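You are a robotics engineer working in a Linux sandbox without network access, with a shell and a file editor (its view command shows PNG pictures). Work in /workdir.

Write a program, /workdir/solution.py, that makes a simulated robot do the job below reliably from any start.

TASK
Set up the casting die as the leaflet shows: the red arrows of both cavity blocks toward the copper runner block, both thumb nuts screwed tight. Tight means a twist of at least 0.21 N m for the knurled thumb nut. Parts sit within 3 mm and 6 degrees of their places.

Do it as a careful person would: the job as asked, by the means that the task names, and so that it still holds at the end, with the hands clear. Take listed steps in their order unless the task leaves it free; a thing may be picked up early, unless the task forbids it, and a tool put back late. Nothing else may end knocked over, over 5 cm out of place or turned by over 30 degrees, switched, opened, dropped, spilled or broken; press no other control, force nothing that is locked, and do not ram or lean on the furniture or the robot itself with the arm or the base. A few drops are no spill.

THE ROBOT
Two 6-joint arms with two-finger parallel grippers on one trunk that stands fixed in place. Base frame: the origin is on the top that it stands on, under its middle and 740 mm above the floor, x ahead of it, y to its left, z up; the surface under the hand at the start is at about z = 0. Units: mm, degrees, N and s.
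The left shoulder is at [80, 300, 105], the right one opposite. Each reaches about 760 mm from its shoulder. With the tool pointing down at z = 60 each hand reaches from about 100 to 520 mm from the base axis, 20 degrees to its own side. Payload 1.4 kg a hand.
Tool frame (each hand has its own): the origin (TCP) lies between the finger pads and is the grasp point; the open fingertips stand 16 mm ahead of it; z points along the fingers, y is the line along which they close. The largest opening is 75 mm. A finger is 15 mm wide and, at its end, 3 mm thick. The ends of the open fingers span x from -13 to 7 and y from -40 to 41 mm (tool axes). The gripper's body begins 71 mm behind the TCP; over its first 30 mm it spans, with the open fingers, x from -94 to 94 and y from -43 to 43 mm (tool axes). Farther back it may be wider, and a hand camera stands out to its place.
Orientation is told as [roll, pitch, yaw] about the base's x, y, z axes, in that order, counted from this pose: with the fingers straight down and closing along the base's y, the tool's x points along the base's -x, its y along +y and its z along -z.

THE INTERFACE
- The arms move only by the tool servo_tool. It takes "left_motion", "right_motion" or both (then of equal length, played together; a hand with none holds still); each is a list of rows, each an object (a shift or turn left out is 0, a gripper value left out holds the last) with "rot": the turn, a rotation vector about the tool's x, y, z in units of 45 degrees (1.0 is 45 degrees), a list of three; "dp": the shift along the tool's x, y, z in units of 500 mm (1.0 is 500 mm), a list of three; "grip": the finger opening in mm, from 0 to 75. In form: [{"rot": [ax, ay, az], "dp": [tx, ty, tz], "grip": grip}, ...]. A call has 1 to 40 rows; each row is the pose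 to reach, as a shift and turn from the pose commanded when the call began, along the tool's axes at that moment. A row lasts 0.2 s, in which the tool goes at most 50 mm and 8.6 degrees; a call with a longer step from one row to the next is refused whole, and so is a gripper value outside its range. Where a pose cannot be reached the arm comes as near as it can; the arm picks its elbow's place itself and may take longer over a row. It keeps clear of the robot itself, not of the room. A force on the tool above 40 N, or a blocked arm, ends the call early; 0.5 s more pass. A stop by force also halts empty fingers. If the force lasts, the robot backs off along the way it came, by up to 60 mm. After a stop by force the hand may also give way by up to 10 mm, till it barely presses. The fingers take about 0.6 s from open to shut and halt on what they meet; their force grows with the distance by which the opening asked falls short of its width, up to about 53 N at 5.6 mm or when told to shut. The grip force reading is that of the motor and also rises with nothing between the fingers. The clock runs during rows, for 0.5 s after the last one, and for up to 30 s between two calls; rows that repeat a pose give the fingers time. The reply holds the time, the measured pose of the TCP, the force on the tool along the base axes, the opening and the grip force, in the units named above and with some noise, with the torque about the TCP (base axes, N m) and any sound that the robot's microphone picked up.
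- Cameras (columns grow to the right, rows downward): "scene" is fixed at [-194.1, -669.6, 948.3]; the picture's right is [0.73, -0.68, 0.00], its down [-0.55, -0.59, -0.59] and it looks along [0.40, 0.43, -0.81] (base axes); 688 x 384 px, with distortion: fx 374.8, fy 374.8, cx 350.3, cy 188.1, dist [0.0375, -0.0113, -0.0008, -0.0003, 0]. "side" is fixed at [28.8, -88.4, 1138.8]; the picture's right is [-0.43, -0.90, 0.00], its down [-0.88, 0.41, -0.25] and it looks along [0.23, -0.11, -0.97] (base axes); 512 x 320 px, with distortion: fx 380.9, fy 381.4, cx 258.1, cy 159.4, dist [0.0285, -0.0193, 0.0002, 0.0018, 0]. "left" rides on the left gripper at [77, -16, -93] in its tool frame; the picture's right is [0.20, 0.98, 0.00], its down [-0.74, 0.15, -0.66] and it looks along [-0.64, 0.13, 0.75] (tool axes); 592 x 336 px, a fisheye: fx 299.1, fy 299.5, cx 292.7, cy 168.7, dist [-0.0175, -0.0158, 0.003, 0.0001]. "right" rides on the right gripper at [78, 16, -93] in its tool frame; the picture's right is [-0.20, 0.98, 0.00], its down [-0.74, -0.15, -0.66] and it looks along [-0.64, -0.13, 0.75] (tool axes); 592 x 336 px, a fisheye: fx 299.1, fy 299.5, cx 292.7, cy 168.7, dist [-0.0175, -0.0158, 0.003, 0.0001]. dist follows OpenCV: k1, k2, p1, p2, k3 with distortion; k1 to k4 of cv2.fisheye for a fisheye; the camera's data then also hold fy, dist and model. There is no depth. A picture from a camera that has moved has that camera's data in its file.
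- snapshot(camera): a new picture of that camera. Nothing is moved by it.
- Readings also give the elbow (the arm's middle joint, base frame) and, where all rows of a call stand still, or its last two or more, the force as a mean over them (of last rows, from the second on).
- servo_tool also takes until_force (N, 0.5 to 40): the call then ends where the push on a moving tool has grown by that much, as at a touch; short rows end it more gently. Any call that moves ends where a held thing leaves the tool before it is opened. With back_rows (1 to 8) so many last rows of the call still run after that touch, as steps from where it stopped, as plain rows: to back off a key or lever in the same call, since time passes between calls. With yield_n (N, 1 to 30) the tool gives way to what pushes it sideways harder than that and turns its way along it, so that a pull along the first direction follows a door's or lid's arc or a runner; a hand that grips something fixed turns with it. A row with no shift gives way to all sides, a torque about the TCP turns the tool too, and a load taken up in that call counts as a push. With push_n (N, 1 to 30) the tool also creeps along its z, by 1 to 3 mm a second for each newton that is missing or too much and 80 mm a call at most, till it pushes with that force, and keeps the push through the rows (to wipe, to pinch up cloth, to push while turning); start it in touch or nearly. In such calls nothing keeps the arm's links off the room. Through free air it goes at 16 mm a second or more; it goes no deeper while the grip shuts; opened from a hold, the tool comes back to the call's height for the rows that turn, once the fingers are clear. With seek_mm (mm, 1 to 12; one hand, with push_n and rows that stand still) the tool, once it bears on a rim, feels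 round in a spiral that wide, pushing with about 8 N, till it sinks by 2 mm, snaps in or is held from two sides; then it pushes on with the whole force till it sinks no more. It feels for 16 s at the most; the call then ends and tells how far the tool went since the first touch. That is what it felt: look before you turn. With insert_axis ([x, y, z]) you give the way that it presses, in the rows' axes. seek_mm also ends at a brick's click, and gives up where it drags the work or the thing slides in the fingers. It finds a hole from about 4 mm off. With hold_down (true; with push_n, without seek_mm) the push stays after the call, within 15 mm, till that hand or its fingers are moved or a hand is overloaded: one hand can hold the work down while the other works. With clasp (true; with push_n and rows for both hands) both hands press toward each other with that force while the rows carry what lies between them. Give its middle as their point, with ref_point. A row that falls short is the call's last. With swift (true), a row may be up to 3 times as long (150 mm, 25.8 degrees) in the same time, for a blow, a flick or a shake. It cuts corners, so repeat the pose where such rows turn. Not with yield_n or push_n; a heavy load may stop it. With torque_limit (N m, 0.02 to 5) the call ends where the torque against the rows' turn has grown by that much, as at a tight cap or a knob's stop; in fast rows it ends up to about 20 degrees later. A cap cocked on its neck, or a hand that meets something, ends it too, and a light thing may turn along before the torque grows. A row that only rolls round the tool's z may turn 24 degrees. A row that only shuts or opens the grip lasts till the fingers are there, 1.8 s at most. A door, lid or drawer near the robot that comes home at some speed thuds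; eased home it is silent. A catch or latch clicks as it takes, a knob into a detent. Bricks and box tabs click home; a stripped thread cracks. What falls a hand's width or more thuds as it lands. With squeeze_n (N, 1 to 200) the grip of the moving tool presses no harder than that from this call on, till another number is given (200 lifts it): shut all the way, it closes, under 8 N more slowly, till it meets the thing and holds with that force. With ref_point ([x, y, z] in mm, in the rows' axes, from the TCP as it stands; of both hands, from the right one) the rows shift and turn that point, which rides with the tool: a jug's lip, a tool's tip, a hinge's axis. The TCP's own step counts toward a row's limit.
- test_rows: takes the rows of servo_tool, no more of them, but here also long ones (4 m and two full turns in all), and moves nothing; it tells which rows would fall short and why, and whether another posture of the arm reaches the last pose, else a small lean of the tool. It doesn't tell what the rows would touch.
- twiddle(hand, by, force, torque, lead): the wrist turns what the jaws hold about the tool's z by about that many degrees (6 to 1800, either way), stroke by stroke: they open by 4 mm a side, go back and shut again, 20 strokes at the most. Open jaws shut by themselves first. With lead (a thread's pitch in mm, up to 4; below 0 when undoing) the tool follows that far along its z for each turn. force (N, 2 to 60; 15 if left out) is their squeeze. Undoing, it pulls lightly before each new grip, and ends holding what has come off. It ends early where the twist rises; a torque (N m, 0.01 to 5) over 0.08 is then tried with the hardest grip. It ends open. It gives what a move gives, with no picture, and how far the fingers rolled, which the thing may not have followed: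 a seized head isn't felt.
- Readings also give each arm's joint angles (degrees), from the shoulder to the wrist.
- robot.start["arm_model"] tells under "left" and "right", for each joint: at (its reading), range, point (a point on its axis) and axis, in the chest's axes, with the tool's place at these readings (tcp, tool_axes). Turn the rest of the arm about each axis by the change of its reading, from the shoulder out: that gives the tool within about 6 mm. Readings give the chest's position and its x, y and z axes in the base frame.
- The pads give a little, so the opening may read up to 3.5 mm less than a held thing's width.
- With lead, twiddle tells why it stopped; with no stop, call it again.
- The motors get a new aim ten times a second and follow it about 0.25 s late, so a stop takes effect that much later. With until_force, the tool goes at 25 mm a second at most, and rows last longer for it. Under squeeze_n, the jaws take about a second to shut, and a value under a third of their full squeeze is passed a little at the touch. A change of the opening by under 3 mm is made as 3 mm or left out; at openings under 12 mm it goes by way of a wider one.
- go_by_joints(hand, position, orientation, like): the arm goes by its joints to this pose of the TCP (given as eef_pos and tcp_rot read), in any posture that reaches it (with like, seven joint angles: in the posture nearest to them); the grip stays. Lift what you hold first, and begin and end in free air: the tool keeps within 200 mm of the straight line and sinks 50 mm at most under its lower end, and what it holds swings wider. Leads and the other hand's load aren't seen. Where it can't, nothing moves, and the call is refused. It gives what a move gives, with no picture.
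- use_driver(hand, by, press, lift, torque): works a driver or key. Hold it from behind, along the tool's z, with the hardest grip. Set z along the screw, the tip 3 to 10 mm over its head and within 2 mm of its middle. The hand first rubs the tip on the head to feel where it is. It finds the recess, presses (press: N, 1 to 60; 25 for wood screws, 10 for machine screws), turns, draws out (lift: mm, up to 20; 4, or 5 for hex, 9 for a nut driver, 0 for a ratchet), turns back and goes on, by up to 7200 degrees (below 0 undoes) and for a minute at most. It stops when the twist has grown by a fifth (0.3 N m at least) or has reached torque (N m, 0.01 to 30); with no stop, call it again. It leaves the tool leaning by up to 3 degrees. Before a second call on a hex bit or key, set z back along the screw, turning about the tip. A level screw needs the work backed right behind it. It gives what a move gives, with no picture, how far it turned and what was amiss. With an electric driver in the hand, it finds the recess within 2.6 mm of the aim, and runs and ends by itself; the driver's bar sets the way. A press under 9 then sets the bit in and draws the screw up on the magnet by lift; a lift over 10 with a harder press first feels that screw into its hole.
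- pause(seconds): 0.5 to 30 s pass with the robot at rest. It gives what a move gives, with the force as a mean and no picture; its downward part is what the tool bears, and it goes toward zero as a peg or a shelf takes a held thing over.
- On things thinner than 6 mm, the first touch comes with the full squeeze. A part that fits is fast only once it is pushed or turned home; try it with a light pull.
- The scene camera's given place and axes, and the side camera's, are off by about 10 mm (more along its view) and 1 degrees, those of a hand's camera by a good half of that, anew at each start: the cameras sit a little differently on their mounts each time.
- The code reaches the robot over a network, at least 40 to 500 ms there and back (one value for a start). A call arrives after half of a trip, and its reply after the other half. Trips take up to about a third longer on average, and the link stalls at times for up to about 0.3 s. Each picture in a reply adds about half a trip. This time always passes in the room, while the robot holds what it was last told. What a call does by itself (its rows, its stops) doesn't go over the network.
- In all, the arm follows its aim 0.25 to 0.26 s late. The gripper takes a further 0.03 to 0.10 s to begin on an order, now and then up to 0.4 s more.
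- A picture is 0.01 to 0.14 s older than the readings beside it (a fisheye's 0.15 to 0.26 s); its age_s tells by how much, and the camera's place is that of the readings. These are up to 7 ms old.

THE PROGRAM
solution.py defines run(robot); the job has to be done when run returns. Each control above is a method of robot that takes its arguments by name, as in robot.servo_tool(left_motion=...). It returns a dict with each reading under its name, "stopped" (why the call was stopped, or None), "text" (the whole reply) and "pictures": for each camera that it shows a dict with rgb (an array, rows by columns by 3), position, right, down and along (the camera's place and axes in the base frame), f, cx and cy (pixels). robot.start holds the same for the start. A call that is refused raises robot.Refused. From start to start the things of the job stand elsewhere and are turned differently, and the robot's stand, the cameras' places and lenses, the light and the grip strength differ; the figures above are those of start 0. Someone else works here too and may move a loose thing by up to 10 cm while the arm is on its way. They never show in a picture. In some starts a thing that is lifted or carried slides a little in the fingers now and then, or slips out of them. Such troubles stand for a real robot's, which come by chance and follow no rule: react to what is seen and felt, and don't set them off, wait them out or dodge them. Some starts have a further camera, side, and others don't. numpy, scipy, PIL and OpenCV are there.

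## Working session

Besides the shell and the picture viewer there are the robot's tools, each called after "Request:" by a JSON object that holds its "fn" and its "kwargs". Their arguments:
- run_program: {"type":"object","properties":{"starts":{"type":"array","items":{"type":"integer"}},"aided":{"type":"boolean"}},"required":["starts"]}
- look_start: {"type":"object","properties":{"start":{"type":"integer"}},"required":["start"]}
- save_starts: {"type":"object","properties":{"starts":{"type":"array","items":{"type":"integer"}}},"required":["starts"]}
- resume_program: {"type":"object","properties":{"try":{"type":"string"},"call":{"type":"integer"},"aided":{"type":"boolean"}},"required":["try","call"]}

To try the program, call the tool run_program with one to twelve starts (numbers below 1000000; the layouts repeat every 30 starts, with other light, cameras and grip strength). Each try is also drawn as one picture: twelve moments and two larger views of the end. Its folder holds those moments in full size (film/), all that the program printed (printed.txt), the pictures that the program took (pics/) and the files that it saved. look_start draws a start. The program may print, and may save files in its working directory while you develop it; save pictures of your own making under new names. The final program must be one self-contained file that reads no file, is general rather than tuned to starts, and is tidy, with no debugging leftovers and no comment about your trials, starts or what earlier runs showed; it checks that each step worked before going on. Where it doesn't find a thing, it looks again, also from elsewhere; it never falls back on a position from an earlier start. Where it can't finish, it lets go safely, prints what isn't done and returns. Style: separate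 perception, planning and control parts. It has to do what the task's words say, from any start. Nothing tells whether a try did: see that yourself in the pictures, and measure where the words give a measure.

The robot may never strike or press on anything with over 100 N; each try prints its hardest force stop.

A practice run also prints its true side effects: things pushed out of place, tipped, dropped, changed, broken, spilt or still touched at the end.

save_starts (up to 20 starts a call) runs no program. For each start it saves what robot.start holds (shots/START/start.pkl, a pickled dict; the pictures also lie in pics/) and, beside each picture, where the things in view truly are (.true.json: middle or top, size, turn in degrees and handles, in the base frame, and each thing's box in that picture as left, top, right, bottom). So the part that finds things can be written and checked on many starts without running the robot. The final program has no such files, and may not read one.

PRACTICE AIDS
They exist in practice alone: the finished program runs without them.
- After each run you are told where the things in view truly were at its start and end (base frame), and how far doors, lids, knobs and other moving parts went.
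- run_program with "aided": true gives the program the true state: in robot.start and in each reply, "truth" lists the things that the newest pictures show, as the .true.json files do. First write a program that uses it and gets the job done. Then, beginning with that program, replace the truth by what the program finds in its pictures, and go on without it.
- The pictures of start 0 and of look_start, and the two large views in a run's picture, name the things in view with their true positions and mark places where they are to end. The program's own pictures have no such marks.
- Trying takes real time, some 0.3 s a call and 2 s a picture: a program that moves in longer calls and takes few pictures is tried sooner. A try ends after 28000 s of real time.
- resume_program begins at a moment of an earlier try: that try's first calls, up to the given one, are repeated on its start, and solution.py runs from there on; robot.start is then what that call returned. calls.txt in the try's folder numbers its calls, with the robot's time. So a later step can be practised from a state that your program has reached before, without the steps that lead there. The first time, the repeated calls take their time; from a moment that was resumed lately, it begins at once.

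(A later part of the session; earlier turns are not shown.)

```bash
cd /workdir && cat src/36_finder.py src/38_eyes.py src/39_bench.py
```

```text
# ======================================================================================
# Perception: finding things that are not followed yet
# ======================================================================================


@dataclass
class Sighting:
    kind: Kind
    rest: tuple
    pose: np.ndarray
    score: float
    picture: Picture
    match: Match

    @property
    def middle(self):
        return apply(self.pose, self.kind.middle)


def on_level(camera, rays, z):
    """Where rays given in the camera's frame meet a level plane."""
    rays = rays @ camera[:3, :3].T
    return camera[:2, 3] + rays[..., :2] * ((z - camera[2, 3]) / np.minimum(rays[..., 2], -0.05))[..., None]


def patches(mask, least=25):
    """The outlines of a mask's connected patches."""
    mask = cv2.morphologyEx(mask.astype(np.uint8), cv2.MORPH_CLOSE, np.ones((3, 3)))
    contours, _ = cv2.findContours(cv2.morphologyEx(mask, cv2.MORPH_OPEN, np.ones((2, 2))),
                                   cv2.RETR_EXTERNAL, cv2.CHAIN_APPROX_NONE)
    return [contour for contour in contours if cv2.contourArea(contour) >= least]


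def shadow_of(kind, pose, eye, level):
    """The outline that a thing throws on a level plane as seen from `eye`."""
    corners = apply(pose, kind.shape.corners[kind.shape.corners[:, 2] <= kind.size[2] + 0.1])
    points = eye[:2] + (corners[:, :2] - eye[:2]) * ((level - eye[2]) / (corners[:, 2:] - eye[2]))
    return cv2.convexHull(points.astype(np.float32))[:, 0]


def place_outline(picture, camera, colours, patch, kind, rest, floor):
    """Slides and turns a thing's outline over a patch of its colour: the best pose and its score, or None."""
    eye, level = camera[:3, 3], floor + kind.size[2] / 2
    border = on_level(camera, picture.rays(patch[:, 0]), level)
    middle = (border.min(axis=0) + border.max(axis=0)) / 2
    area = cv2.contourArea(shadow_of(kind, kind.resting(rest, *middle, 0, floor), eye, level))
    if length(middle - eye[:2]) > 2.2 * (eye[2] - level) or not 0.3 < cv2.contourArea(border.astype(np.float32)) / area < 3.5:
        return None

    cell = area ** 0.5 / 18
    reach = int((length(kind.size) * 0.5 + kind.size[2] * 0.6) / cell) + 4
    low, high = border.min(axis=0) - reach * cell, border.max(axis=0) + reach * cell
    grid = np.stack(np.meshgrid(*(np.arange(a, b, cell) for a, b in zip(low, high)), [level]), axis=-1)[:, :, 0]
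    pixels = picture.project(apply(inverse(camera), grid))
    filled = cv2.drawContours(colours[kind.colour].astype(np.uint8), [patch], 0, 1, -1) > 0
    inside = picture.sample(np.select([filled, colours["wood"], picture.blind], [1, -1, 0], -0.2).astype(np.float32), pixels)
    outside = picture.sample(np.select([filled, colours["wood"], picture.blind], [-1, 1, 0], 0.5).astype(np.float32), pixels)

    upright = rest == (0, 0)
    yaws = [0.0] if kind.round and upright else np.arange(0, 360 if kind.round else 180, 4 if kind in LANDMARKS else 12)
    best = (0.0, None)
    for yaw in yaws:
        outline = (shadow_of(kind, kind.resting(rest, *middle, yaw, floor), eye, level) - middle) / cell + reach
        core = cv2.fillConvexPoly(np.zeros((2 * reach + 1,) * 2, np.float32), (outline * 16 + 0.5).astype(np.int32), 1, shift=4)
        ring = cv2.dilate(core, np.ones((7, 7))) - core
        scores = (cv2.matchTemplate(inside, core / core.sum(), cv2.TM_CCORR)
                  + cv2.matchTemplate(outside, ring / max(ring.sum(), 1), cv2.TM_CCORR)) / 2
        _, score, _, place = cv2.minMaxLoc(scores)
        if score > best[0]:
            best = (score, kind.resting(rest, *(low + (np.array(place) + reach) * cell), yaw, floor))
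    return best if best[0] > 0.4 else None
# ======================================================================================
# Perception: keeping the world up to date
# ======================================================================================


def backed(sightings):
    """Each sighting with its score raised by the best two that agree with it from other pictures."""
    for sighting in sightings:
        others = sorted((other.score for other in sightings
                         if other.kind is sighting.kind and other.rest == sighting.rest and other.picture is not sighting.picture
                         and length(other.middle - sighting.middle) < 9), reverse=True)
        yield sighting, sighting.score + 0.25 * sum(others[:2])


class Eyes:
    """Reads pictures into the world."""

    def __init__(self, world):
        self.world = world

    def enter(self, picture):
        """Sets the world to the picture's posture and blinds the pixels that the fingers cover."""
        world, side = self.world, picture.side
        world.set_posture(side, *picture.posture)
        view = world.view(side, world.fingers[side])[0]
        fingers = picture.silhouette(finger_shape(picture.gap, inverse(view)[:3, 3]), view)
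        picture.blind = (cv2.dilate(fingers, np.ones((5, 5))) | picture.rim) > 0
        picture.grey = (cv2.erode(fingers, np.ones((9, 9))) > picture.rim)

    def find_fingers(self, picture):
        """Learns from the fingers' outlines how the camera sits on the hand."""
        world, side = self.world, picture.side
        world.set_posture(side, *picture.posture)
        picture.blind = picture.rim > 0
        picture.blind[285:] = True
        view, covariance = world.expect(side, world.fingers[side])
        shape = finger_shape(picture.gap, inverse(view)[:3, 3])
        shape.solids = []
        start = view
        for scale in (1.0, 0.2):
            start = start @ from_twist(Edges(picture, shape, start, ()).search(covariance * scale, 45))
        world.absorb(side, world.fingers[side], match_shape(picture, shape, view, covariance, start=start))

    def blockers(self, picture, view, kind, body=None):
        """The followed bodies that may hide a part of a thing, with their poses in the camera's frame."""
        camera = inverse(self.world.camera(picture.side)[0])
        middle, found = apply(view, kind.middle), []
        for other in self.world.bodies:
            other_view = camera @ self.world.pose(other)
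            centre = apply(other_view, other.kind.middle)
            share = np.clip(centre @ middle / (middle @ middle), 0, 1)
            if other is not body and length(centre - share * middle) < (length(kind.size) + length(other.kind.size)) / 2:
                found.append((other.kind.shape, other_view))
        return found

    def match(self, picture, body):
        """Matches a body where it is expected, and farther round if that fits badly; None if it hardly shows."""
        best = None
        for leeway in (0, 0.9):
            view, covariance = self.world.expect(picture.side, body, leeway)
            middle = apply(view, body.kind.middle)
            if middle[2] < 0.3 * length(middle) or length(middle) > 520:
                return None
            match = match_shape(picture, body.kind.shape, view, covariance, self.blockers(picture, view, body.kind, body))
            if match and (match.seen > 0.3 or match.count > 40) and (not best or match.support > best.support + 0.08):
                best = match
            if not best or best.support > 0.66:
                break
        return best

    def follow(self, picture, bodies):
        """Takes in where the picture shows these bodies. Returns whether it does, for each that it ought to show."""
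        shown = {}
        for body in bodies:
            match = self.match(picture, body)
            if match:
                shown[body] = match.support > body.kind.least_support and self.world.absorb(picture.side, body, match)
                if shown[body] and body.kind is CAVITY and not body.fitted and body.parent is None:
                    self.read_arrows(picture, body)
        return shown

    def sight(self, picture, kinds):
        """Everything in the picture that may be a thing of these kinds."""
        camera, colours = self.world.camera(picture.side)[0], picture.colours(picture.grey)
        sightings = []
        for kind in kinds:
            for patch, rest in itertools.product(patches(colours[kind.colour]), kind.rests):
                floor = self.floor_under(picture, camera, patch, kind)
                placed = place_outline(picture, camera, colours, patch, kind, rest, floor)
                if placed:
                    view, covariance = self.world.expect_at(picture.side, kind, placed[1])
                    match = match_shape(picture, kind.shape, view, covariance, within=4 if kind in LANDMARKS else 2)
                    if match:
                        sightings.append(Sighting(kind, rest, placed[1], placed[0] * match.support, picture, match))
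        return sightings

    def floor_under(self, picture, camera, patch, kind):
        """The height of what a thing stands on: the bench, or the plate if that still lies there."""
        for plate in self.world.of_kind(PLATE):
            if kind in LOOSE and plate.parent is None:
                z = PLATE.size[2] + kind.size[2] * 0.6
                spot = on_level(camera, picture.rays(patch[:, 0].mean(axis=0)), z)
                if np.all(np.abs(apply(inverse(self.world.pose(plate)), (*spot, z))[:2]) < np.array(PLATE.size[:2]) / 2):
                    return PLATE.size[2]
        return 0.0

    def take_landmarks(self, pictures, kinds):
        """Starts following the big things, best sightings first; they also reveal the arms' errors."""
        world, sightings = self.world, []
        for picture in pictures if kinds else []:
            self.enter(picture)
            sightings += self.sight(picture, kinds)
        for sighting in sorted(sightings, key=lambda sighting: -sighting.match.support * sighting.match.seen):
            if sighting.match.support > 0.58 and sighting.match.seen > 0.5:
                self.enter(sighting.picture)
                self.confirm((world.of_kind(sighting.kind) or [world.add(sighting.kind, sighting.pose)])[0], sighting)

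    def confirm(self, body, sighting):
        """Takes a sighting in as one of this body, which may be followed half a turn round."""
        match = sighting.match
        if not body.kind.round and abs(wrap(yaw_of(sighting.pose) - yaw_of(self.world.pose(body)))) > 90:
            flip = adjoint(turn(z=180))
            match = replace(match, view=match.view @ turn(z=180), information=flip.T @ match.information @ flip,
                            pull=flip.T @ match.pull)
        self.world.absorb(sighting.picture.side, body, match)

    def take_loose(self, pictures, kinds):
        """Adds the missing bodies of these kinds that the pictures show best."""
        world, sightings = self.world, []
        for picture in pictures:
            self.enter(picture)
            sightings += [sighting for sighting in self.sight(picture, kinds) if not self.on_robot(sighting.middle)]
        for sighting, backing in sorted(backed(sightings), key=lambda pair: -pair[1]):
            if backing > 0.42 and world.missing([sighting.kind]) and self.vacant(sighting):
                self.enter(sighting.picture)
                self.confirm(world.add(sighting.kind, sighting.pose), sighting)

    def on_robot(self, point):
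        return length(point[:2]) < 55 or any(chain.radius(point) < 55 for chain in self.world.chains.values())

    def vacant(self, sighting, but=None):
        """Whether no followed body is where this thing was sighted."""
        for body in self.world.bodies:
            local = apply(inverse(self.world.pose(body)), sighting.middle)
            room = 0 if body.kind is PLATE else min(sighting.kind.size[:2]) * 0.3
            if body is not but and ConvexHull(body.kind.shape.corners[:, :2]).equations.dot((*local[:2], 1)).max() < room \
                    and local[2] < body.kind.size[2] + 2 + 3 * room:
                return False
        return True

    def take_pillars(self, pictures):
        """Looks into each hole of the stand for the pillars that are still missing."""
        world = self.world
        for stand in world.of_kind(STAND) if world.missing([PILLAR]) else []:
            spots = [world.pose(stand) @ shift(x, 0, STAND_FLOOR) for x in STAND_HOLES]
            supports = [[] for _ in spots]
            for picture in pictures:
                self.enter(picture)
                view, covariance = world.expect(picture.side, stand)
                for x, support in zip(STAND_HOLES, supports):
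                    spot = shift(x, 0, STAND_FLOOR)
                    carry = adjoint(inverse(spot))
                    doubt = carry @ covariance @ carry.T + doubt_about(PILLAR, spot, IN_STAND)
                    match = match_shape(picture, PILLAR.shape, view @ spot, doubt, [(STAND.shape, view)])
                    if match and match.seen > 0.5 and length(match.view[:3, 3]) < 420:
                        support.append(match.support)
            scores = [np.sum(support) / (len(support) + 0.3) for support in supports]
            for index in np.argsort(scores)[::-1]:
                taken = any(length((world.pose(body) - spots[index])[:3, 3]) < 20 for body in world.of_kind(PILLAR))
                if scores[index] > 0.24 and not taken and world.missing([PILLAR]):
                    world.add(PILLAR, spots[index], stand, IN_STAND)

    def read_arrows(self, picture, body):
        """Votes on which end of a cavity block its red arrows are at, and turns its frame to them."""
        view = self.world.view(picture.side, body)[0]
        redness = cv2.GaussianBlur(np.log((picture.rgb[..., 0] + 6) / (picture.rgb[..., 1] + 6)), (0, 0), 1.0)
        top = CAVITY.shape.points * (0.8, 0.8, 0) + (0, 0, CAVITY.size[2])
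        plain = np.median(picture.lookup(redness, picture.project(apply(view, top))))
        for end in (1, -1):
            pixels = picture.project(apply(view, ARROW_SPOTS * (end, 1, 1)))
            red = (picture.lookup(redness, pixels) - plain > 0.15)[picture.shows(pixels)]
            body.arrow_votes += end * (2 * red.sum() - len(red))
        if body.arrow_votes < 0:
            self.world.flip(body)
            body.arrow_votes *= -1
class Bench:
    """A map of where the bench's wood shows, and of where something stands that is not followed."""

    CELL = 10.0

    def __init__(self):
        self.xs, self.ys = np.arange(-250, 850, self.CELL), np.arange(-1100, 1100, self.CELL)
        self.cells = np.stack(np.meshgrid(self.xs, self.ys, [0.0], indexing="ij"), axis=-1)[:, :, 0]
        self.wood = np.zeros(self.cells.shape[:2], bool)
        self.other, self.top = np.zeros_like(self.wood), np.zeros_like(self.wood)
        self.heights = np.zeros(self.wood.shape)
        self.ahead, self.right, self.left = 450.0, -420.0, 420.0

    def forget(self):
        self.wood[:] = self.other[:] = False

    def take(self, picture, world):
        camera = inverse(world.camera(picture.side)[0])
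        covered = picture.blind.astype(np.uint8)
        for body in world.bodies:
            view = camera @ world.pose(body)
            if view[2, 3] > 0.3 * length(view[:3, 3]):
                covered |= picture.silhouette(body.kind.shape, view)
        covered = cv2.dilate(covered, np.ones((7, 7))) > 0
        wood = cv2.medianBlur(picture.colours(picture.grey)["wood"].astype(np.uint8), 5) > 0
        points = apply(camera, self.cells)
        pixels = picture.project(points)
        seen = (np.linalg.norm(points, axis=2) < 620) & ~picture.lookup(covered, pixels)
        self.wood |= seen & picture.lookup(wood, pixels)
        self.other |= seen & ~picture.lookup(wood, pixels)
        self.top = cv2.morphologyEx(self.wood.astype(np.uint8), cv2.MORPH_OPEN, np.ones((3, 3))) > 0
        if self.top.any():
            x, y, _ = self.cells[self.top].T
            self.ahead = max(np.percentile(x, 99.5), 450)
            self.right, self.left = min(np.percentile(y, 0.3), -420), max(np.percentile(y, 99.7), 420)

    def find_clutter(self, world):
        """Gives what is neither wood nor followed a height; the wider it is, the higher it may be."""
        clutter = self.other & ~self.wood
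        for foot, reach in [(chain.foot, (60, 125)) for chain in world.chains.values()] + [(np.zeros(3), (70, 70))]:
            clutter &= np.any(np.abs(self.cells - foot)[..., :2] > reach, axis=2)
        clutter[self.xs < 100] = False
        clutter = cv2.morphologyEx(clutter.astype(np.uint8), cv2.MORPH_OPEN, np.ones((2, 2)))
        clutter = cv2.morphologyEx(clutter, cv2.MORPH_CLOSE, np.ones((4, 4))) * (clutter | ~self.top)
        depth = cv2.distanceTransform(clutter, cv2.DIST_L2, 3) * self.CELL
        self.heights = np.where(clutter, np.minimum(10 + 2.2 * depth, 330), 0)

    def index(self, points):
        return tuple(np.round((points[..., axis] - values[0]) / self.CELL).astype(int).clip(0, len(values) - 1)
                     for axis, values in enumerate((self.xs, self.ys)))

    def room(self, points):
        """How far points are from the walls behind and beside the bench, and from unknown things on it."""
        heights = self.heights[self.index(points)]
        over = np.where(heights > 0, points[:, 2] - heights, np.inf)
        return min(over.min(), self.ahead - points[:, 0].max() + 10, points[:, 1].min() - self.right + 10,
                   self.left - points[:, 1].max() + 10)

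    def bare(self, radius):
        """The places round which the wood shows for so far."""
        wood = cv2.morphologyEx(self.wood.astype(np.uint8), cv2.MORPH_CLOSE, np.ones((2, 2)))
        return self.cells[cv2.distanceTransform(wood, cv2.DIST_L2, 3) * self.CELL > radius]
```

```bash
cd /workdir && cat src/50_space.py src/52_planner.py
```

```text
# ======================================================================================
# Planning: free space
# ======================================================================================

MAST = mast_shape()
ROOMY = 25.0
LINK_RADIUS = 42.0
HIGH_POSTURE = np.array([0.0, -5, 85, 80, 90, 0])


def raised(joints, share):
    return joints + (HIGH_POSTURE - joints) * share * np.array([0, 1, 1, 1, 1, 0])


def distance_between(shape, pose, other, other_pose):
    relative = inverse(other_pose) @ pose
    return min(other.nearest(apply(relative, shape.probes), ROOMY), shape.nearest(apply(inverse(relative), other.probes), ROOMY))


class Space:
    """What stands in one arm's way at the moment."""

    def __init__(self, world, bench, side, without=None, parked=None):
        """The body `without` is left out; with `parked`, the other arm is taken to be in its posture there."""
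        self.world, self.bench, self.side, self.chain = world, bench, side, world.chains[side]
        self.things = [(body.kind.shape, world.pose(body))
                       for body in world.bodies if body.parent != side and body is not without]
        other = opposite(side)
        posture = parked[other] if parked else world.postures[other][0]
        self.things.append((hand_shape(OPEN), world.true_forward(other, posture)[0]))
        self.other_spine = world.chains[other].spine(posture)
        self.middles = np.array([apply(pose, np.mean(shape.bounds, axis=0)) for shape, pose in self.things])
        self.radii = np.array([length(np.ptp(shape.bounds, axis=0)) / 2 for shape, _ in self.things])

    def room_of(self, shape, pose):
        """How far a shape is from everything but the bench's top."""
        points = apply(pose, shape.probes)
        room = min(self.world.trunk.nearest(points, ROOMY), self.bench.room(points),
                   cdist(points[::3], self.other_spine).min() - LINK_RADIUS)
        for index in np.flatnonzero(cdist(self.middles, points[::3]).min(axis=1) < self.radii + ROOMY):
            room = min(room, distance_between(shape, pose, *self.things[index]))
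        return room

    def room(self, joints, gap, load=None):
        """The room round the arm, its hand and its load (a shape and its pose in the hand), and the room below them."""
        tool = self.world.true_forward(self.side, joints)[0]
        spine, hand = self.chain.spine(joints), hand_shape(2 * round(gap / 2))
        flanks = (spine[2:, None] + LINK_RADIUS * np.array([[1, 0, 0], [0, 1, 0], [0, -1, 0], [0, 0, -1]])).reshape(-1, 3)
        room = min(self.bench.room(flanks), cdist(spine, self.other_spine).min() - 2 * LINK_RADIUS,
                   MAST.nearest(spine, 2 * LINK_RADIUS) - LINK_RADIUS + 10)
        below = np.inf
        for shape, pose in [(hand, tool)] + ([(load[0], tool @ load[1])] if load else []):
            room = min(room, self.room_of(shape, pose),
                       shape.nearest(apply(inverse(pose), spine[:7]), 2 * LINK_RADIUS) - LINK_RADIUS + 12)
            below = min(below, apply(pose, shape.corners)[:, 2].min())
        return room, below

    def room_along(self, corners, gap, load, enough):
        """The least room on the straight ways between postures; near both ends less is needed."""
        path = np.vstack([corners[:1]] + [self.chain.steps(a, b, 22) for a, b in zip(corners, corners[1:])])
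        places = np.array([self.chain.pose(joints)[:3, 3] for joints in path])
        turned = np.minimum(np.abs(path - path[0]).max(axis=1), np.abs(path - path[-1]).max(axis=1))
        away = np.maximum(cdist(places, places[[0, -1]]).min(axis=1), turned)
        least = ROOMY
        for index in np.random.default_rng(0).permutation(np.arange(1, len(path) - 1)):
            least = min(least, min(self.room(path[index], gap, load)) + max(0, 16 - away[index] / 3))
            if least < enough:
                break
        return least

    def route(self, start, end, gap, load=None):
        """Postures that lead from one to another in free air, the lowest way first; None if there is none."""
        best_room, best = -np.inf, []

        def detours():
            yield []
            for shares in sorted(itertools.product((0.12, 0.3, 0.6, 1.0), repeat=2), key=sum):
                yield [raised(start, shares[0]), raised(end, shares[1])]
            random = np.random.default_rng(0)
            for count in range(500):
                first, along, last = random.random(3)
                corners = np.array([raised(start, first), raised(start + (end - start) * along, 1), raised(end, last)])
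                if count > 60 and count % 3 and len(best) == 3:
                    corners = best
                sizes = random.choice((0, 0.3, 1), (3, 1)) * (15, 15, 15, 10, 5, 40)
                yield np.clip(corners + random.normal(size=(3, 6)) * sizes, *(self.chain.limits + (6, -6)).T)

        for detour in detours():
            if len(detour) == 3 and len(best) < 3 and best_room <= 3:
                best_room = -np.inf
            room = self.room_along([start, *detour, end], gap, load, best_room)
            if room > best_room:
                best_room, best = room, detour
            if best_room > 18 or (best_room > 12 and len(detour) > 2):
                break
        return [*best, end] if best_room > 3 else None
# ======================================================================================
# Planning: grasps and moves
# ======================================================================================

PITCHES = (0, -10, 10, -20, 20, -30, 30, -37, 37, -42)
STEEP_PITCHES = (-46, 46, -53, 53, -60, 60, -75, 75, -90, 90)


@dataclass
class Move:
    """A body's way to a goal in one grip."""
    body: Body
    side: str
    grasp: np.ndarray            # the tool's pose in the body's frame
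    goal: np.ndarray
    spin: np.ndarray             # the turn at the goal that makes no difference to the body's looks
    opening: float
    seat: Seat
    cost: float = 0.0
    strain: float = 0.0          # the part of the cost that falls at the goal
    postures: tuple = ()         # the arm's, at both ends

    @property
    def width(self):
        return width_across(self.body.kind, self.grasp)


def width_across(kind, grasp):
    return float(np.abs(grasp[:2, 1]) @ kind.size[:2]) if not kind.round else kind.size[0]


def grasp_of(kind, closing, pitch):
    """The tool's pose in a body's frame. A pitched hand holds it higher, by as much as the fingertips' corners dip."""
    dip = heading(abs(pitch)) @ (kind.bite, 6.7) - kind.bite if pitch in PITCHES else 0.0
    return shift(z=kind.grip_height + max(dip - 0.5, 0)) @ tool_attitude(closing, pitch) @ shift(z=kind.bite - FINGERTIP)


def lift_for(body):
    return 42.0 if body.kind is PILLAR else 32.0


def cheapest(moves):
    return min(filter(None, moves), key=lambda move: move.cost, default=None)


class Planner:
    """Chooses the arm and the grasp for each part, and free places where a part can change hands."""

    def __init__(self, world, bench, parked):
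        self.world, self.bench, self.parked = world, bench, parked
        self.notes = {side: [] for side in SIDES}

    def note(self, side, joints, cost):
        """Keeps what has been learnt about a posture, as a further cost."""
        self.notes[side].append((joints, cost))

    def noted(self, side, joints):
        return [cost for other, cost in self.notes[side] if np.abs(other - joints).max() < 3.5]

    def effort(self, space, tools, gap):
        """What it costs to bring the hand through these poses, or inf, and the posture at the first one."""
        postures = []
        for tool in tools:
            postures.append(self.world.solve(space.side, tool, postures[-1] if postures else None, margin=4.5))
            if postures[-1] is None:
                return np.inf, None
        cramp = 0.0
        for joints in (postures[0], postures[-1]):
            room, below = space.room(joints, gap)
            if min(room, below) < 1.5:
                return np.inf, None
            cramp = max(cramp, 12 / room + max(0, 5 - below) / 2 + max(0, 12 - space.chain.slack(joints)) ** 2 / 30)
        joints, tool = postures[0], tools[0]
        reach = space.chain.radius(tool[:3, 3]) / 200 + max(0, 72 - joints[2]) / 12 + max(0, joints[2] - 125) / 8
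        slant = (180 - tilt_of(tool)) / 24 + abs(tool[2, 1]) * 30 + abs(joints[5]) / 200
        return cramp + reach + slant + sum(self.noted(space.side, joints)), joints

    def best_turn(self, space, kind, poses, grasp, gap):
        """Of the grasps that look alike, the cheapest for a body that goes through these poses: cost, posture, grasp."""
        grasps = [spin @ grasp for spin in kind.equivalents(np.eye(4))]
        options = [(*self.effort(space, [pose @ grasp for pose in poses], gap), grasp) for grasp in grasps
                   if abs((poses[0] @ grasp)[2, 1]) < 0.2 and (poses[0] @ grasp)[2, 2] < -0.6]
        return min(options, key=lambda option: option[0], default=(np.inf, None, None))

    def direct(self, body, pose, goal, seat=None, pitches=PITCHES):
        """The best move that takes a body from a pose to a goal in one grip, or None."""
        kind, best, lift = body.kind, None, shift(z=lift_for(body))
        if max(tilt_of(pose), tilt_of(goal)) > 20:
            pitches = PITCHES + STEEP_PITCHES
        elif seat and kind is NUT:
            pitches = (0,)
        way_in = [goal] + ([goal @ shift(*point) for point in seat.lane[::-1]] if seat else [lift @ goal])
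        closings = kind.closings
        if not seat and not kind.round and kind.size[0] < OPEN - 5:
            closings = np.arange(0, kind.period, 90)
        for side in sorted(SIDES, key=lambda side: self.world.chains[side].radius(pose[:3, 3])):
            space = Space(self.world, self.bench, side, body, self.parked)
            for spare, pitch, closing in itertools.product((20, 11), pitches, closings):
                cost = (spare < 20) + 3 * (closing not in kind.closings)
                slant = sum(abs(abs(pitch) - tilt_of(end)) for end in (pose, goal)) / 24
                bound = best.cost if best else np.inf
                if cost + slant + 3 > bound:
                    continue
                grasp = grasp_of(kind, closing, pitch)
                width = width_across(kind, grasp)
                opening = min(width + spare, OPEN)
                taking, start, take = self.best_turn(space, kind, [pose, lift @ pose], grasp, opening)
                if cost + taking + 1.5 < bound:
                    strain, end, leave = self.best_turn(space, kind, way_in, grasp, width + 10)
                    if cost + taking + strain < bound:
                        best = Move(body, side, take, goal, leave @ inverse(take), opening, seat, cost + taking + strain,
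                                    strain, (start, end))
        return best

    def free_places(self, body, toward, count=14):
        """Places on the bare bench with room round them, those near a point first."""
        reach = length(body.kind.size[:2]) / 2
        places = self.bench.bare(reach + 15)[:, :2]
        others = np.vstack([apply(self.world.pose(other), other.kind.shape.probes)
                            for other in self.world.bodies if other is not body] + [self.world.trunk.probes])
        places = places[places[:, 0] > 60]
        room = cdist(places, others[:, :2]).min(axis=1) - reach
        places, room = places[room > 18], room[room > 18]
        chosen = []
        for index in np.argsort(np.linalg.norm(places - toward[:2], axis=1) - 4 * np.minimum(room, 45)):
            if len(chosen) < count and all(length(places[index] - other) > 45 for other in chosen):
                chosen.append(places[index])
        return chosen

    def relay(self, body, goal, seat, most_strain):
        """A move to a free place from which the body can be taken to its seat, or None."""
        kind, pose = body.kind, self.world.pose(body)
        for place in self.free_places(body, np.array([230.0, (pose[1, 3] + 2 * goal[1, 3]) / 3])):
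            moves = []
            for yaw in [0] if kind.round else np.arange(0, kind.period, 45):
                first = self.direct(body, pose, flat(*place, yaw))
                second = first and self.direct(body, first.goal, goal, seat, PITCHES[:3])
                if second and second.strain < most_strain:
                    moves.append(replace(first, cost=first.cost + second.cost))
            if moves:
                return cheapest(moves)
        return None

    def aside(self, body):
        """A move that stands a body upright on a free place near it, or None."""
        pose = self.world.pose(body)
        for place in self.free_places(body, np.array([280.0, pose[1, 3]]), 8):
            move = length(place - pose[:2, 3]) > 40 and self.direct(body, pose, flat(*place, yaw_of(pose)))
            if move and move.strain < 9:
                return move
        return None

    def half_up(self, body):
        """A move that lays a toppled body aslant, turned so that it can be stood up from there; or None."""
        kind, pose = body.kind, self.world.pose(body)
        for place in self.free_places(body, np.array([280.0, pose[1, 3]]), 8):
            moves = []
            for yaw in range(0, 360, 45):
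                first = self.direct(body, pose, kind.resting(kind.rests[-1], *place, yaw))
                second = first and self.direct(body, first.goal, flat(*place, 0))
                if second:
                    moves.append(replace(first, cost=first.cost + second.cost))
            if moves:
                return cheapest(moves)
        return None

    def set_down(self, body, side):
        """A move that sets a held body on a free place."""
        kind, tool = body.kind, self.world.pose(side)
        grasp = inverse(self.world.pose(body)) @ tool
        space, lift = Space(self.world, self.bench, side, body, self.parked), shift(z=lift_for(body))
        for rest in kind.rests:
            for place in self.free_places(body, tool[:3, 3], 40):
                stops = [kind.resting(rest, *place, yaw) for yaw in range(0, 360, 30)]
                spins = kind.equivalents(np.eye(4)) if any(rest) else [np.eye(4)]
                options = [(self.effort(space, [stop @ spin @ grasp, lift @ stop @ spin @ grasp], width_across(kind, grasp) + 10)[0],
                            stop, spin) for stop in stops for spin in spins if abs((stop @ spin @ grasp)[2, 1]) < 0.3]
                cost, stop, spin = min(options, key=lambda option: option[0], default=(np.inf, None, None))
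                if cost < 12:
                    return Move(body, side, grasp, stop, spin, OPEN, None)
        raise Trouble(f"there is no place to set the {kind.name} down")

    def neighbours(self, body, within):
        """The loose bodies near a body, the nearest first."""
        gaps = {other: cdist(*(apply(self.world.pose(each), each.kind.shape.probes) for each in (body, other))).min()
                for other in self.world.bodies if other is not body and other.kind in LOOSE and not other.fitted}
        return sorted((other for other in gaps if gaps[other] < within), key=gaps.get)

    def riders(self, plate):
        """The bodies that stand on the plate."""
        return [body for body in self.neighbours(plate, 25)
                if apply(self.world.pose(body), body.kind.shape.corners)[:, 2].min() > PLATE.size[2] / 2]

    def toward(self, body, goal, seat, direct):
        """The next move of a body toward a seat: the direct one, unless the arm would work under needless strain."""
        if tilt_of(self.world.pose(body)) > 20:
            return self.aside(body) or self.half_up(body)
        if body.kind is PLATE and self.riders(body):
            return self.aside(self.riders(body)[0])
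        if body.kind is PILLAR:
            seated = (self.direct(other, self.world.pose(other), goal, seat) for other in self.world.of_kind(PILLAR) if other.fitted)
            return direct or cheapest(seated) or self.relay(body, goal, seat, np.inf)
        easiest = direct and self.direct(body, goal, goal, seat)
        if direct and (not easiest or direct.strain < easiest.strain + 3):
            return direct
        return self.relay(body, goal, seat, direct.strain - 2 if direct else np.inf) or direct

    def next_move(self, bodies, seats):
        """The next move toward filling one of these seats with one of these bodies."""
        goals = {seat: self.world.pose(self.world.of_kind(BOLSTER)[0]) @ seat.pose for seat in seats}
        direct = {(body, seat): tilt_of(self.world.pose(body)) < 20 and self.direct(body, self.world.pose(body), goals[seat], seat)
                  for body, seat in itertools.product(bodies, seats)}

        def cost(pair):
            return direct[pair].cost if direct[pair] else 22 + length((self.world.pose(pair[0]) - goals[pair[1]])[:3, 3]) / 100

        pairs = min((list(zip(bodies, order)) for order in itertools.permutations(seats, len(bodies))),
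                    key=lambda pairs: sum(map(cost, pairs)))
        for body, seat in sorted(direct, key=lambda pair: (pair not in pairs, cost(pair))):
            move = self.toward(body, goals[seat], seat, direct[body, seat])
            if move:
                return move
        for neighbour in itertools.chain(*(self.neighbours(body, 45) for body in bodies)):
            move = self.aside(neighbour)
            if move:
                return move
        raise Stuck(f"no way is found to take the {bodies[0].kind.name} to its place")
```

```bash
cd /workdir && cat src/60_arm.py src/62_hand.py src/64_fitting.py
```

```text
# ======================================================================================
# Control: one arm
# ======================================================================================

DITHER = np.array([0.55, 1.25, -1.05, 0.7, 0.9, 0.85])
DROOP = np.array([0.0, 0.22, 0.15, 0, 0, 0])
STIFFNESS = np.array([80, 80, 80, 10, 10, 10]) * RAD    # N m a degree
JOINT_FRICTION_TORQUE = 0.06                            # what the reading shows of it in a roll, N m
FULL_SQUEEZE = 200
MOST_ROWS = 40
DOWN = np.array([0.0, 0.0, -1.0])


class Arm:
    """Plays joint paths through servo_tool and keeps track of what was commanded.

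    `aim` is the last command and `goal` the readings that it was meant to bring about. They differ
    by how far the joints give way to the load's `weight`, to a `push`, and by their `droop`.
    After a move that fell short the arm is `adrift`: its last command is known only roughly.
    """

    def __init__(self, robot, side):
        self.robot, self.side = robot, side
        self.chain = Chain(robot.start, side)
        self.read(robot.start)
        self.aim, self.goal, self.droop = self.joints.copy(), self.joints.copy(), DROOP.copy()
        self.push, self.adrift = np.zeros(3), False
        self.bear(0.0)

    def call(self, control, **arguments):
        try:
            self.read(getattr(self.robot, control)(**arguments))
        except self.robot.Refused as refusal:
            self.goal = self.joints.copy()
            raise Trouble(f"a move of the {self.side} arm was refused: {refusal}") from refusal

    def read(self, reply):
        """Takes in a reply. The joint angles and the tool's pose are rounded, so both are used."""
        joints = np.array(reply[f"{self.side}_joint angles"])[MOVING_JOINTS]
        self.reading = shift(*reply[f"{self.side}_eef_pos"])
        self.reading[:3, :3] = Rotation.from_euler("xyz", reply[f"{self.side}_tcp_rot"], degrees=True).as_matrix()
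        self.reading = self.reading @ TOOL_DOWN
        pose, twists = self.chain.forward(joints)
        weights = np.array([0.5, 0.5, 0.5, 1, 1, 1])
        design = np.vstack([adjoint(inverse(pose)) @ twists * weights[:, None], np.eye(6)])
        misfit = np.concatenate([to_twist(inverse(pose) @ self.reading) * weights, np.zeros(6)])
        self.joints = joints + np.linalg.lstsq(design, misfit, rcond=None)[0]
        self.gap, self.squeeze = reply[f"{self.side}_finger_gap"], reply[f"{self.side}_finger_force"]
        self.force, self.torque = reply[f"{self.side}_contact_force"], reply[f"{self.side}_ft_torque"]
        self.reply = reply

    @property
    def posture(self):
        """The joint angles, and how far each trails its command."""
        return self.joints.copy(), self.goal - self.joints

    def bear(self, weight, point=(0, 0, 0)):
        """Tells about what the load weighs, and where its foot is in the tool's frame."""
        self.weight, self.weight_doubt, self.point = weight, (0.3 * weight) ** 2, point

    def give(self, joints, force):
        """How far the joints give way to a force on the load."""
        pose, twists = self.chain.forward(joints)
        moments = twists[:3] / RAD + np.cross(twists[3:].T, apply(pose, self.point)).T
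        return force @ moments / 1000 / STIFFNESS

    def command_for(self, joints, push):
        return joints - self.droop + self.give(joints, push - self.weight * DOWN)

    def learn(self):
        """Puts what the arm lacks after coming to rest in free air down to its load and its droop."""
        lack, pattern = self.joints - self.goal, self.give(self.joints, DOWN)
        gain = pattern / (0.25 * FRICTION_LAG) ** 2
        self.weight_doubt /= 1 + self.weight_doubt * gain @ pattern
        more = self.weight_doubt * gain @ lack
        self.weight += more
        self.droop += 0.2 * (lack - more * pattern)

    def jump(self, joints):
        """Goes by go_by_joints, after which the commanded pose is known again."""
        target = self.chain.pose(joints)
        angles = Rotation.from_matrix((target @ TOOL_DOWN)[:3, :3]).as_euler("xyz", degrees=True)
        self.call("go_by_joints", hand=self.side, position=target[:3, 3].tolist(), orientation=angles.tolist(),
                  like=np.insert(joints, 2, 0.0).tolist())
        self.aim, self.goal, self.adrift = np.array(joints), np.array(joints), False

    def realign(self):
        """To be called in free air."""
        if self.adrift:
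            with contextlib.suppress(Trouble):
                self.jump(self.goal)

    def rows(self, path, grip=None):
        start, twists = inverse(self.chain.pose(self.aim)), [np.zeros(6)]
        for joints in path:
            twist = to_twist(start @ self.chain.pose(joints))
            if length(twist[3:] - twists[-1][3:]) > 180:
                twist[3:] *= 1 - 360 / length(twist[3:])
            twists.append(twist)
        extra = {} if grip is None else {"grip": float(np.clip(grip, 0, OPEN))}
        return [{"dp": (twist[:3] / 500).tolist(), "rot": (twist[3:] / 45).tolist(), **extra} for twist in twists[1:]]

    def falls_short(self, path, grip):
        """The rows of a path that the robot would not finish, since it keeps clear of itself."""
        if all(joints[2] < 112 and length(self.chain.pose(joints)[:2, 3]) > 190 for joints in path):
            return []
        picked = np.unique(np.linspace(0, len(path) - 1, MOST_ROWS).round().astype(int))
        text = self.robot.test_rows(**{f"{self.side}_motion": self.rows(np.array(path)[picked], grip)})["text"]
        return [picked[int(row) - 1] for rows in re.findall(r"short: row ([\d, ]+)", text) for row in re.findall(r"\d+", rows)]

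    def hampering(self, joints, gap):
        """What that costs at and just over a posture: nothing, some if the tremor has to be cut there, or inf."""
        column = [self.chain.solve(shift(z=height) @ self.chain.pose(joints), joints, margin=-20) for height in (36, 18)]
        column = [posture for posture in column if posture is not None] + [joints]
        high = raised(joints, 1)
        way = [*np.linspace(self.aim, high, 12)[1:], *np.linspace(high, column[0], 10)[1:-1]]
        slight, full = ([posture + sign * size * DITHER for posture in column for sign in (1, -1)] for size in (0.9, 2.5))
        first = min((row for row in self.falls_short(way + slight + full, gap) if row >= len(way)), default=None)
        return 0.0 if first is None else np.inf if first < len(way + slight) else 4.0

    def play(self, path, grip=None, **options):
        """Commands these postures, one a row; returns whether all of them were played."""
        path = [*self.chain.steps(self.aim, path[0], 48)[:-1], *path]
        for first in range(0, len(path), MOST_ROWS):
            piece = path[first:first + MOST_ROWS]
            self.call("servo_tool", **{f"{self.side}_motion": self.rows(piece, grip)}, **options)
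            if self.reply["stopped"]:
                self.aim, self.goal = self.joints.copy(), self.joints.copy()
                return False
            if "out of reach" in self.reply["text"]:
                self.aim, self.goal, self.adrift = self.command_for(self.joints, self.push), self.joints.copy(), True
                raise Trouble(f"the {self.side} arm fell short of a pose")
            self.aim = np.array(piece[-1])
        return True

    def play_any(self, paths, goal, push, grip, **options):
        """Plays the first of these paths to a goal that the robot would finish."""
        path = next((path for path in paths if not self.falls_short(path, grip)), None)
        if path is None:
            raise Trouble(f"the {self.side} arm would meet the robot itself")
        self.goal, self.push = np.array(goal), np.array(push, float)
        return self.play(path, grip, **options)

    def travel(self, corners, grip=None, push=(0, 0, 0), stride=30):
        """Goes briskly by these postures; each joint is led by as much as its friction holds it back."""
        path = []
        for start, end in zip([self.goal, *corners], corners):
            lead = np.clip((end - start) / 0.5, -1, 1) * FRICTION_LAG * 0.9
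            path += [self.command_for(joints, np.array(push)) + lead for joints in self.chain.steps(start, end, stride)]
        return self.play_any([path + path[-1:] * 4], corners[-1], push, grip)

    def creep(self, corners, stride=2.5, shake=1.7, fading=12, push=(0, 0, 0), stay=0, grip=None, **options):
        """Goes slowly by these postures while a small tremor, which fades at the end, undoes the friction.

        Meanwhile the push changes to `push`; then the tremor goes on for `stay` rows.
        """
        path, goal = [], [self.goal, *corners][-1]
        for start, end in zip([self.goal, *corners], corners):
            path += list(self.chain.steps(start, end, stride))
        path += [goal] * max(int(length(self.push - push) / 1.5) + 1 - len(path), 0)
        path = [self.command_for(*row) for row in zip(path, np.linspace(self.push, push, len(path) + 1)[1:])]
        sizes = np.concatenate([np.full(len(path) + stay, shake), np.linspace(shake, 0.6, fading), [0] * (1 + 2 * (0 < fading < 8))])
        path += path[-1:] * (len(sizes) - len(path))
        tremors = (np.outer(np.minimum(sizes, most) * (-1) ** np.arange(len(sizes)), DITHER) for most in (shake, 1.3, 0.8, 0))
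        return self.play_any((path + tremor for tremor in tremors), goal, push, grip, **options)

    def grip(self, opening, squeeze=FULL_SQUEEZE):
        return self.play([self.aim] * 2, opening, squeeze_n=squeeze)
# ======================================================================================
# Control: one hand
# ======================================================================================

NUDGED = np.array([1.5, 1.5, 0.05, 0.05, 0.05, 1.5])
IN_HAND = np.array([1.2, 0.3, 1.2, 0.7, 2.5, 0.7])
IN_SEAT = np.array([0.5, 0.5, 0.25, 0.3, 0.3, 0.5])


class Hand:
    """An arm with its camera: it looks, takes parts and puts them down."""

    def __init__(self, arm, world, eyes, bench):
        self.arm, self.side, self.world, self.eyes, self.bench = arm, arm.side, world, eyes, bench
        self.load, self.held_gap = None, 0.0

    def sync(self):
        self.world.set_posture(self.side, *self.arm.posture)

    def picture(self):
        data = self.arm.robot.snapshot(camera=self.side)["pictures"][self.side]
        picture = Picture(data, self.side, self.arm.posture, self.arm.gap)
        self.eyes.enter(picture)
        return picture

    def look(self, *bodies):
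        """Takes a picture and follows these bodies in it, and those round them."""
        self.last = self.picture()
        eye = self.world.camera(self.side)[0][:3, 3]
        others = [body for body in self.world.bodies
                  if body not in bodies and length(self.world.pose(body)[:3, 3] - eye) < 260 + body.kind.size[0] / 2]
        self.last.shown = self.eyes.follow(self.last, [*others, *bodies])
        return self.last.shown

    def make_sure_of(self, body):
        if not self.look(body).get(body, True) and not body.fitted:
            raise Trouble(f"the {body.kind.name} isn't where it was", body)

    def posture_for(self, tool, near=True):
        joints = self.world.solve(self.side, tool, self.arm.goal if near else None, margin=1.0)
        if joints is None:
            raise Trouble(f"the {self.side} arm can't reach a pose")
        return joints

    def holding(self, pose):
        """The tool's pose at which the load is at this pose."""
        return pose @ inverse(self.world.pose(self.load)) @ self.world.pose(self.side)

    @property
    def carried(self):
        """The load's shape and its pose in the hand, or None."""
        return self.load and (self.load.kind.shape, inverse(self.holding(np.eye(4))))

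    def check(self, finished):
        self.sync()
        if self.load and self.arm.gap < self.held_gap - 4:
            body, self.load = self.load, None
            self.arm.bear(0.0)
            raise Trouble(f"the {body.kind.name} slipped out of the hand", body)
        if not finished:
            raise Trouble(f"the {self.side} arm was stopped: {self.arm.reply['stopped']}")

    def fly(self, joints, opening=None):
        """Goes to a posture by a free way."""
        self.arm.realign()
        gap = max(self.arm.gap, opening or 0)
        corners = Space(self.world, self.bench, self.side).route(self.arm.goal, joints, gap, self.carried)
        if corners is None:
            raise Trouble(f"there is no free way for the {self.side} arm")
        self.check(self.arm.travel(corners, opening))
        self.arm.realign()

    def ease(self, *tools, **manner):
        """Goes slowly through these poses of the tool, in straight lines."""
        corners, start = [], self.world.true_forward(self.side, self.arm.goal)[0]
        for tool in tools:
            twist = to_twist(inverse(start) @ tool)
            count = 1 + int(max(length(twist[:3]) / 15, length(twist[3:]) / 2.5))
            corners += [self.posture_for(start @ from_twist(twist * (k + 1) / count)) for k in range(count)]
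            start = tool
        self.check(self.arm.creep(corners, **manner))

    def settle(self, *tools, stride=3.0):
        """Like `ease`, for a pose in free air; what the arm then lacks tells how much it droops."""
        self.ease(*tools, stride=stride, shake=1.9, fading=18)
        self.arm.learn()

    def take(self, move):
        """Grips the move's body and lifts it."""
        world, body = self.world, move.body

        def above(height):
            return shift(z=height) @ world.pose(body) @ move.grasp

        self.fly(self.posture_for(above(lift_for(body)), near=False), move.opening)
        world.shake(body, IN_SEAT if body.fitted else NUDGED)
        self.make_sure_of(body)
        self.settle(above(body.kind.size[2] - body.kind.grip_height + body.kind.bite + 9), stride=4)
        self.make_sure_of(body)
        for _ in range(3):
            self.settle(above(0))
            self.look(body)
            miss = to_twist(inverse(above(0)) @ world.pose(self.side))
            if np.all(np.abs(miss[:3]) < (1.2, 2.0, 1.5)):
                break
        if np.any(np.abs(miss[:3]) > (3.5, 4.5, 3.5)):
            raise Trouble(f"the {self.side} hand doesn't get to the {body.kind.name}")
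        self.check(self.arm.grip(0))
        if not -4.5 < self.arm.gap - move.width < 2:
            raise Trouble(f"the fingers closed to {self.arm.gap} mm on the {body.kind.name}")
        lifted = above(lift_for(body))
        tool = world.pose(self.side)
        world.put(body, tool @ from_twist(-miss * (1, 0, 1, 0, 1, 0)) @ inverse(move.grasp), self.side, IN_HAND, tool)
        self.load, self.held_gap = body, self.arm.gap
        self.arm.bear(body.kind.weight, inverse(move.grasp)[:3, 3])
        self.ease(lifted, stride=3, fading=2)

    def see_load(self, *others):
        """Looks where the load is in the hand; it may have slid."""
        if not self.look(self.load, *others).get(self.load, True):
            raise Trouble(f"the {self.load.kind.name} isn't seen in the hand")

    def release(self, parent, pose, deviation):
        """Takes all strain off the load, lets go of it where it stands and draws back."""
        body, self.load = self.load, None
        self.arm.bear(0.0)
        self.arm.goal = self.arm.joints.copy()
        self.check(self.arm.creep([], shake=1.4, fading=5))
        self.check(self.arm.grip(self.arm.gap + 10))
        self.world.put(body, pose, parent, deviation)

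    def back_off(self):
        """After a trouble: eases an empty grip and rises straight up till the hand is in free air."""
        self.sync()
        if np.abs(self.arm.joints - self.arm.goal).max() > 2.5:
            self.arm.goal = self.arm.joints.copy()
        if not self.load and self.arm.squeeze > 3:
            self.arm.grip(self.arm.gap + 11)
        space = Space(self.world, self.bench, self.side)
        start = self.world.pose(self.side)
        for height in range(0, 100, 10):
            joints = self.world.solve(self.side, shift(z=height) @ start, self.arm.goal, margin=1.0)
            if joints is None:
                height -= 10
                break
            if min(space.room(joints, self.arm.gap, self.carried)) > 16:
                break
        if height > 0:
            self.ease(shift(z=height) @ start, stride=3, fading=2)

    def put_down(self, move):
        """Sets the load on the bench."""
        body, goal = self.load, move.goal @ move.spin
        self.fly(self.posture_for(self.holding(shift(z=lift_for(body)) @ goal), near=False))
        self.see_load()
        self.ease(self.holding(goal), push=2 * DOWN, fading=0, stay=2)
        off = (self.world.pose(body) - goal)[:2, 3]
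        self.release(None, shift(*off) @ move.goal, ON_BENCH * (0.3, 0.3, 1, 1, 1, 0.5))
        self.ease(shift(z=lift_for(body)) @ self.world.pose(self.side), stride=4, fading=2)
        self.look(body)
# ======================================================================================
# Control: fitting a part into the die
# ======================================================================================


class Fitting:
    """Brings the part that a hand holds into its seat."""

    def __init__(self, hand, move):
        self.hand, self.world, self.body, self.seat, self.spin = hand, hand.world, move.body, move.seat, move.spin
        self.die = self.world.of_kind(BOLSTER)[0]

    @property
    def frame(self):
        return self.world.pose(self.die) @ self.seat.pose

    def tool_for(self, pose):
        return self.hand.holding(self.frame @ pose @ self.spin)

    def offset(self):
        """The twist by which the part is off its seat."""
        return to_twist(inverse(self.frame) @ self.world.pose(self.body) @ inverse(self.spin))

    def hover_for(self, stages):
        first = stages[0]
        x = self.seat.lane[-1][0] or first.place[0]
        return Stage((x, first.place[1], self.seat.lane[-1][2]), first.lean).pose

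    def ways(self):
        """The variants of the seat's stages that the arm can play, the roomiest first."""
        hand, rated = self.hand, []
        space = Space(self.world, hand.bench, hand.side)
        for variant in self.seat.variants:
            for share in (1.0, 0.6, 0.0):
                stages = [stage.mapped(variant, share) for stage in self.seat.stages]
                postures = [self.world.solve(hand.side, self.tool_for(pose), hand.arm.goal, margin=3.5)
                            for pose in (self.hover_for(stages), stages[0].pose)]
                if all(joints is not None for joints in postures):
                    room = min(*space.room(postures[1], hand.arm.gap), 8)
                    if room > 1 or not share:
                        rated.append((30 * share + room + min(hand.arm.chain.slack(postures[0]), 15) / 3, stages))
                        break
        return [stages for _, stages in sorted(rated, key=lambda pair: -pair[0])[:4]]

    def approach(self):
        hand = self.hand
        hand.fly(hand.posture_for(self.tool_for(shift(*self.seat.lane[0])), near=False))
        hand.see_load(self.die)
        hand.settle(*(self.tool_for(shift(*point)) for point in self.seat.lane[:-1]), stride=4)

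    def attempt(self, stages):
        """One try at the fit; returns whether the part went in."""
        hand, hover = self.hand, self.hover_for(stages)
        hand.ease(self.tool_for(shift(*self.seat.lane[-1])), stride=3, fading=0)
        for _ in range(3):
            hand.settle(self.tool_for(hover))
            hand.see_load(self.die)
            if np.all(np.abs(self.offset() - to_twist(hover))[:3] < (1.2, 1.2, 2.5)):
                break
        for stage in stages:
            hand.ease(self.tool_for(stage.pose), push=self.frame[:3, :3] @ stage.push, stay=stage.stay, stride=2,
                      fading=2 * (stage is stages[-1]))
            if stage is stages[-1]:
                hand.see_load(self.die)
            if self.offset()[2] > stage.ceiling:
                return False
        return length(self.offset()[:2]) < 3

    def insert(self):
        self.approach()
        for stages in itertools.islice(itertools.cycle(self.ways()), 6):
            if self.attempt(stages):
                return
        raise Trouble(f"the {self.body.kind.name} doesn't go in")

    def let_go(self):
        """Lets go of the part, which from now on counts as a piece of the die."""
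        height = self.offset()[2] if self.body.kind is NUT else 0.0
        self.hand.release(self.die, self.frame @ shift(z=height) @ self.spin, IN_SEAT)
        self.seat.body, self.body.fitted = self.body, True

    def leave(self):
        """Lets go and draws back; returns whether the part is seen in its place."""
        hand, out = self.hand, self.tool_for(shift(z=self.seat.lane[0][2]))
        self.let_go()
        hand.ease(out, stride=4, fading=2)
        return hand.look(self.body).get(self.body, True)
```

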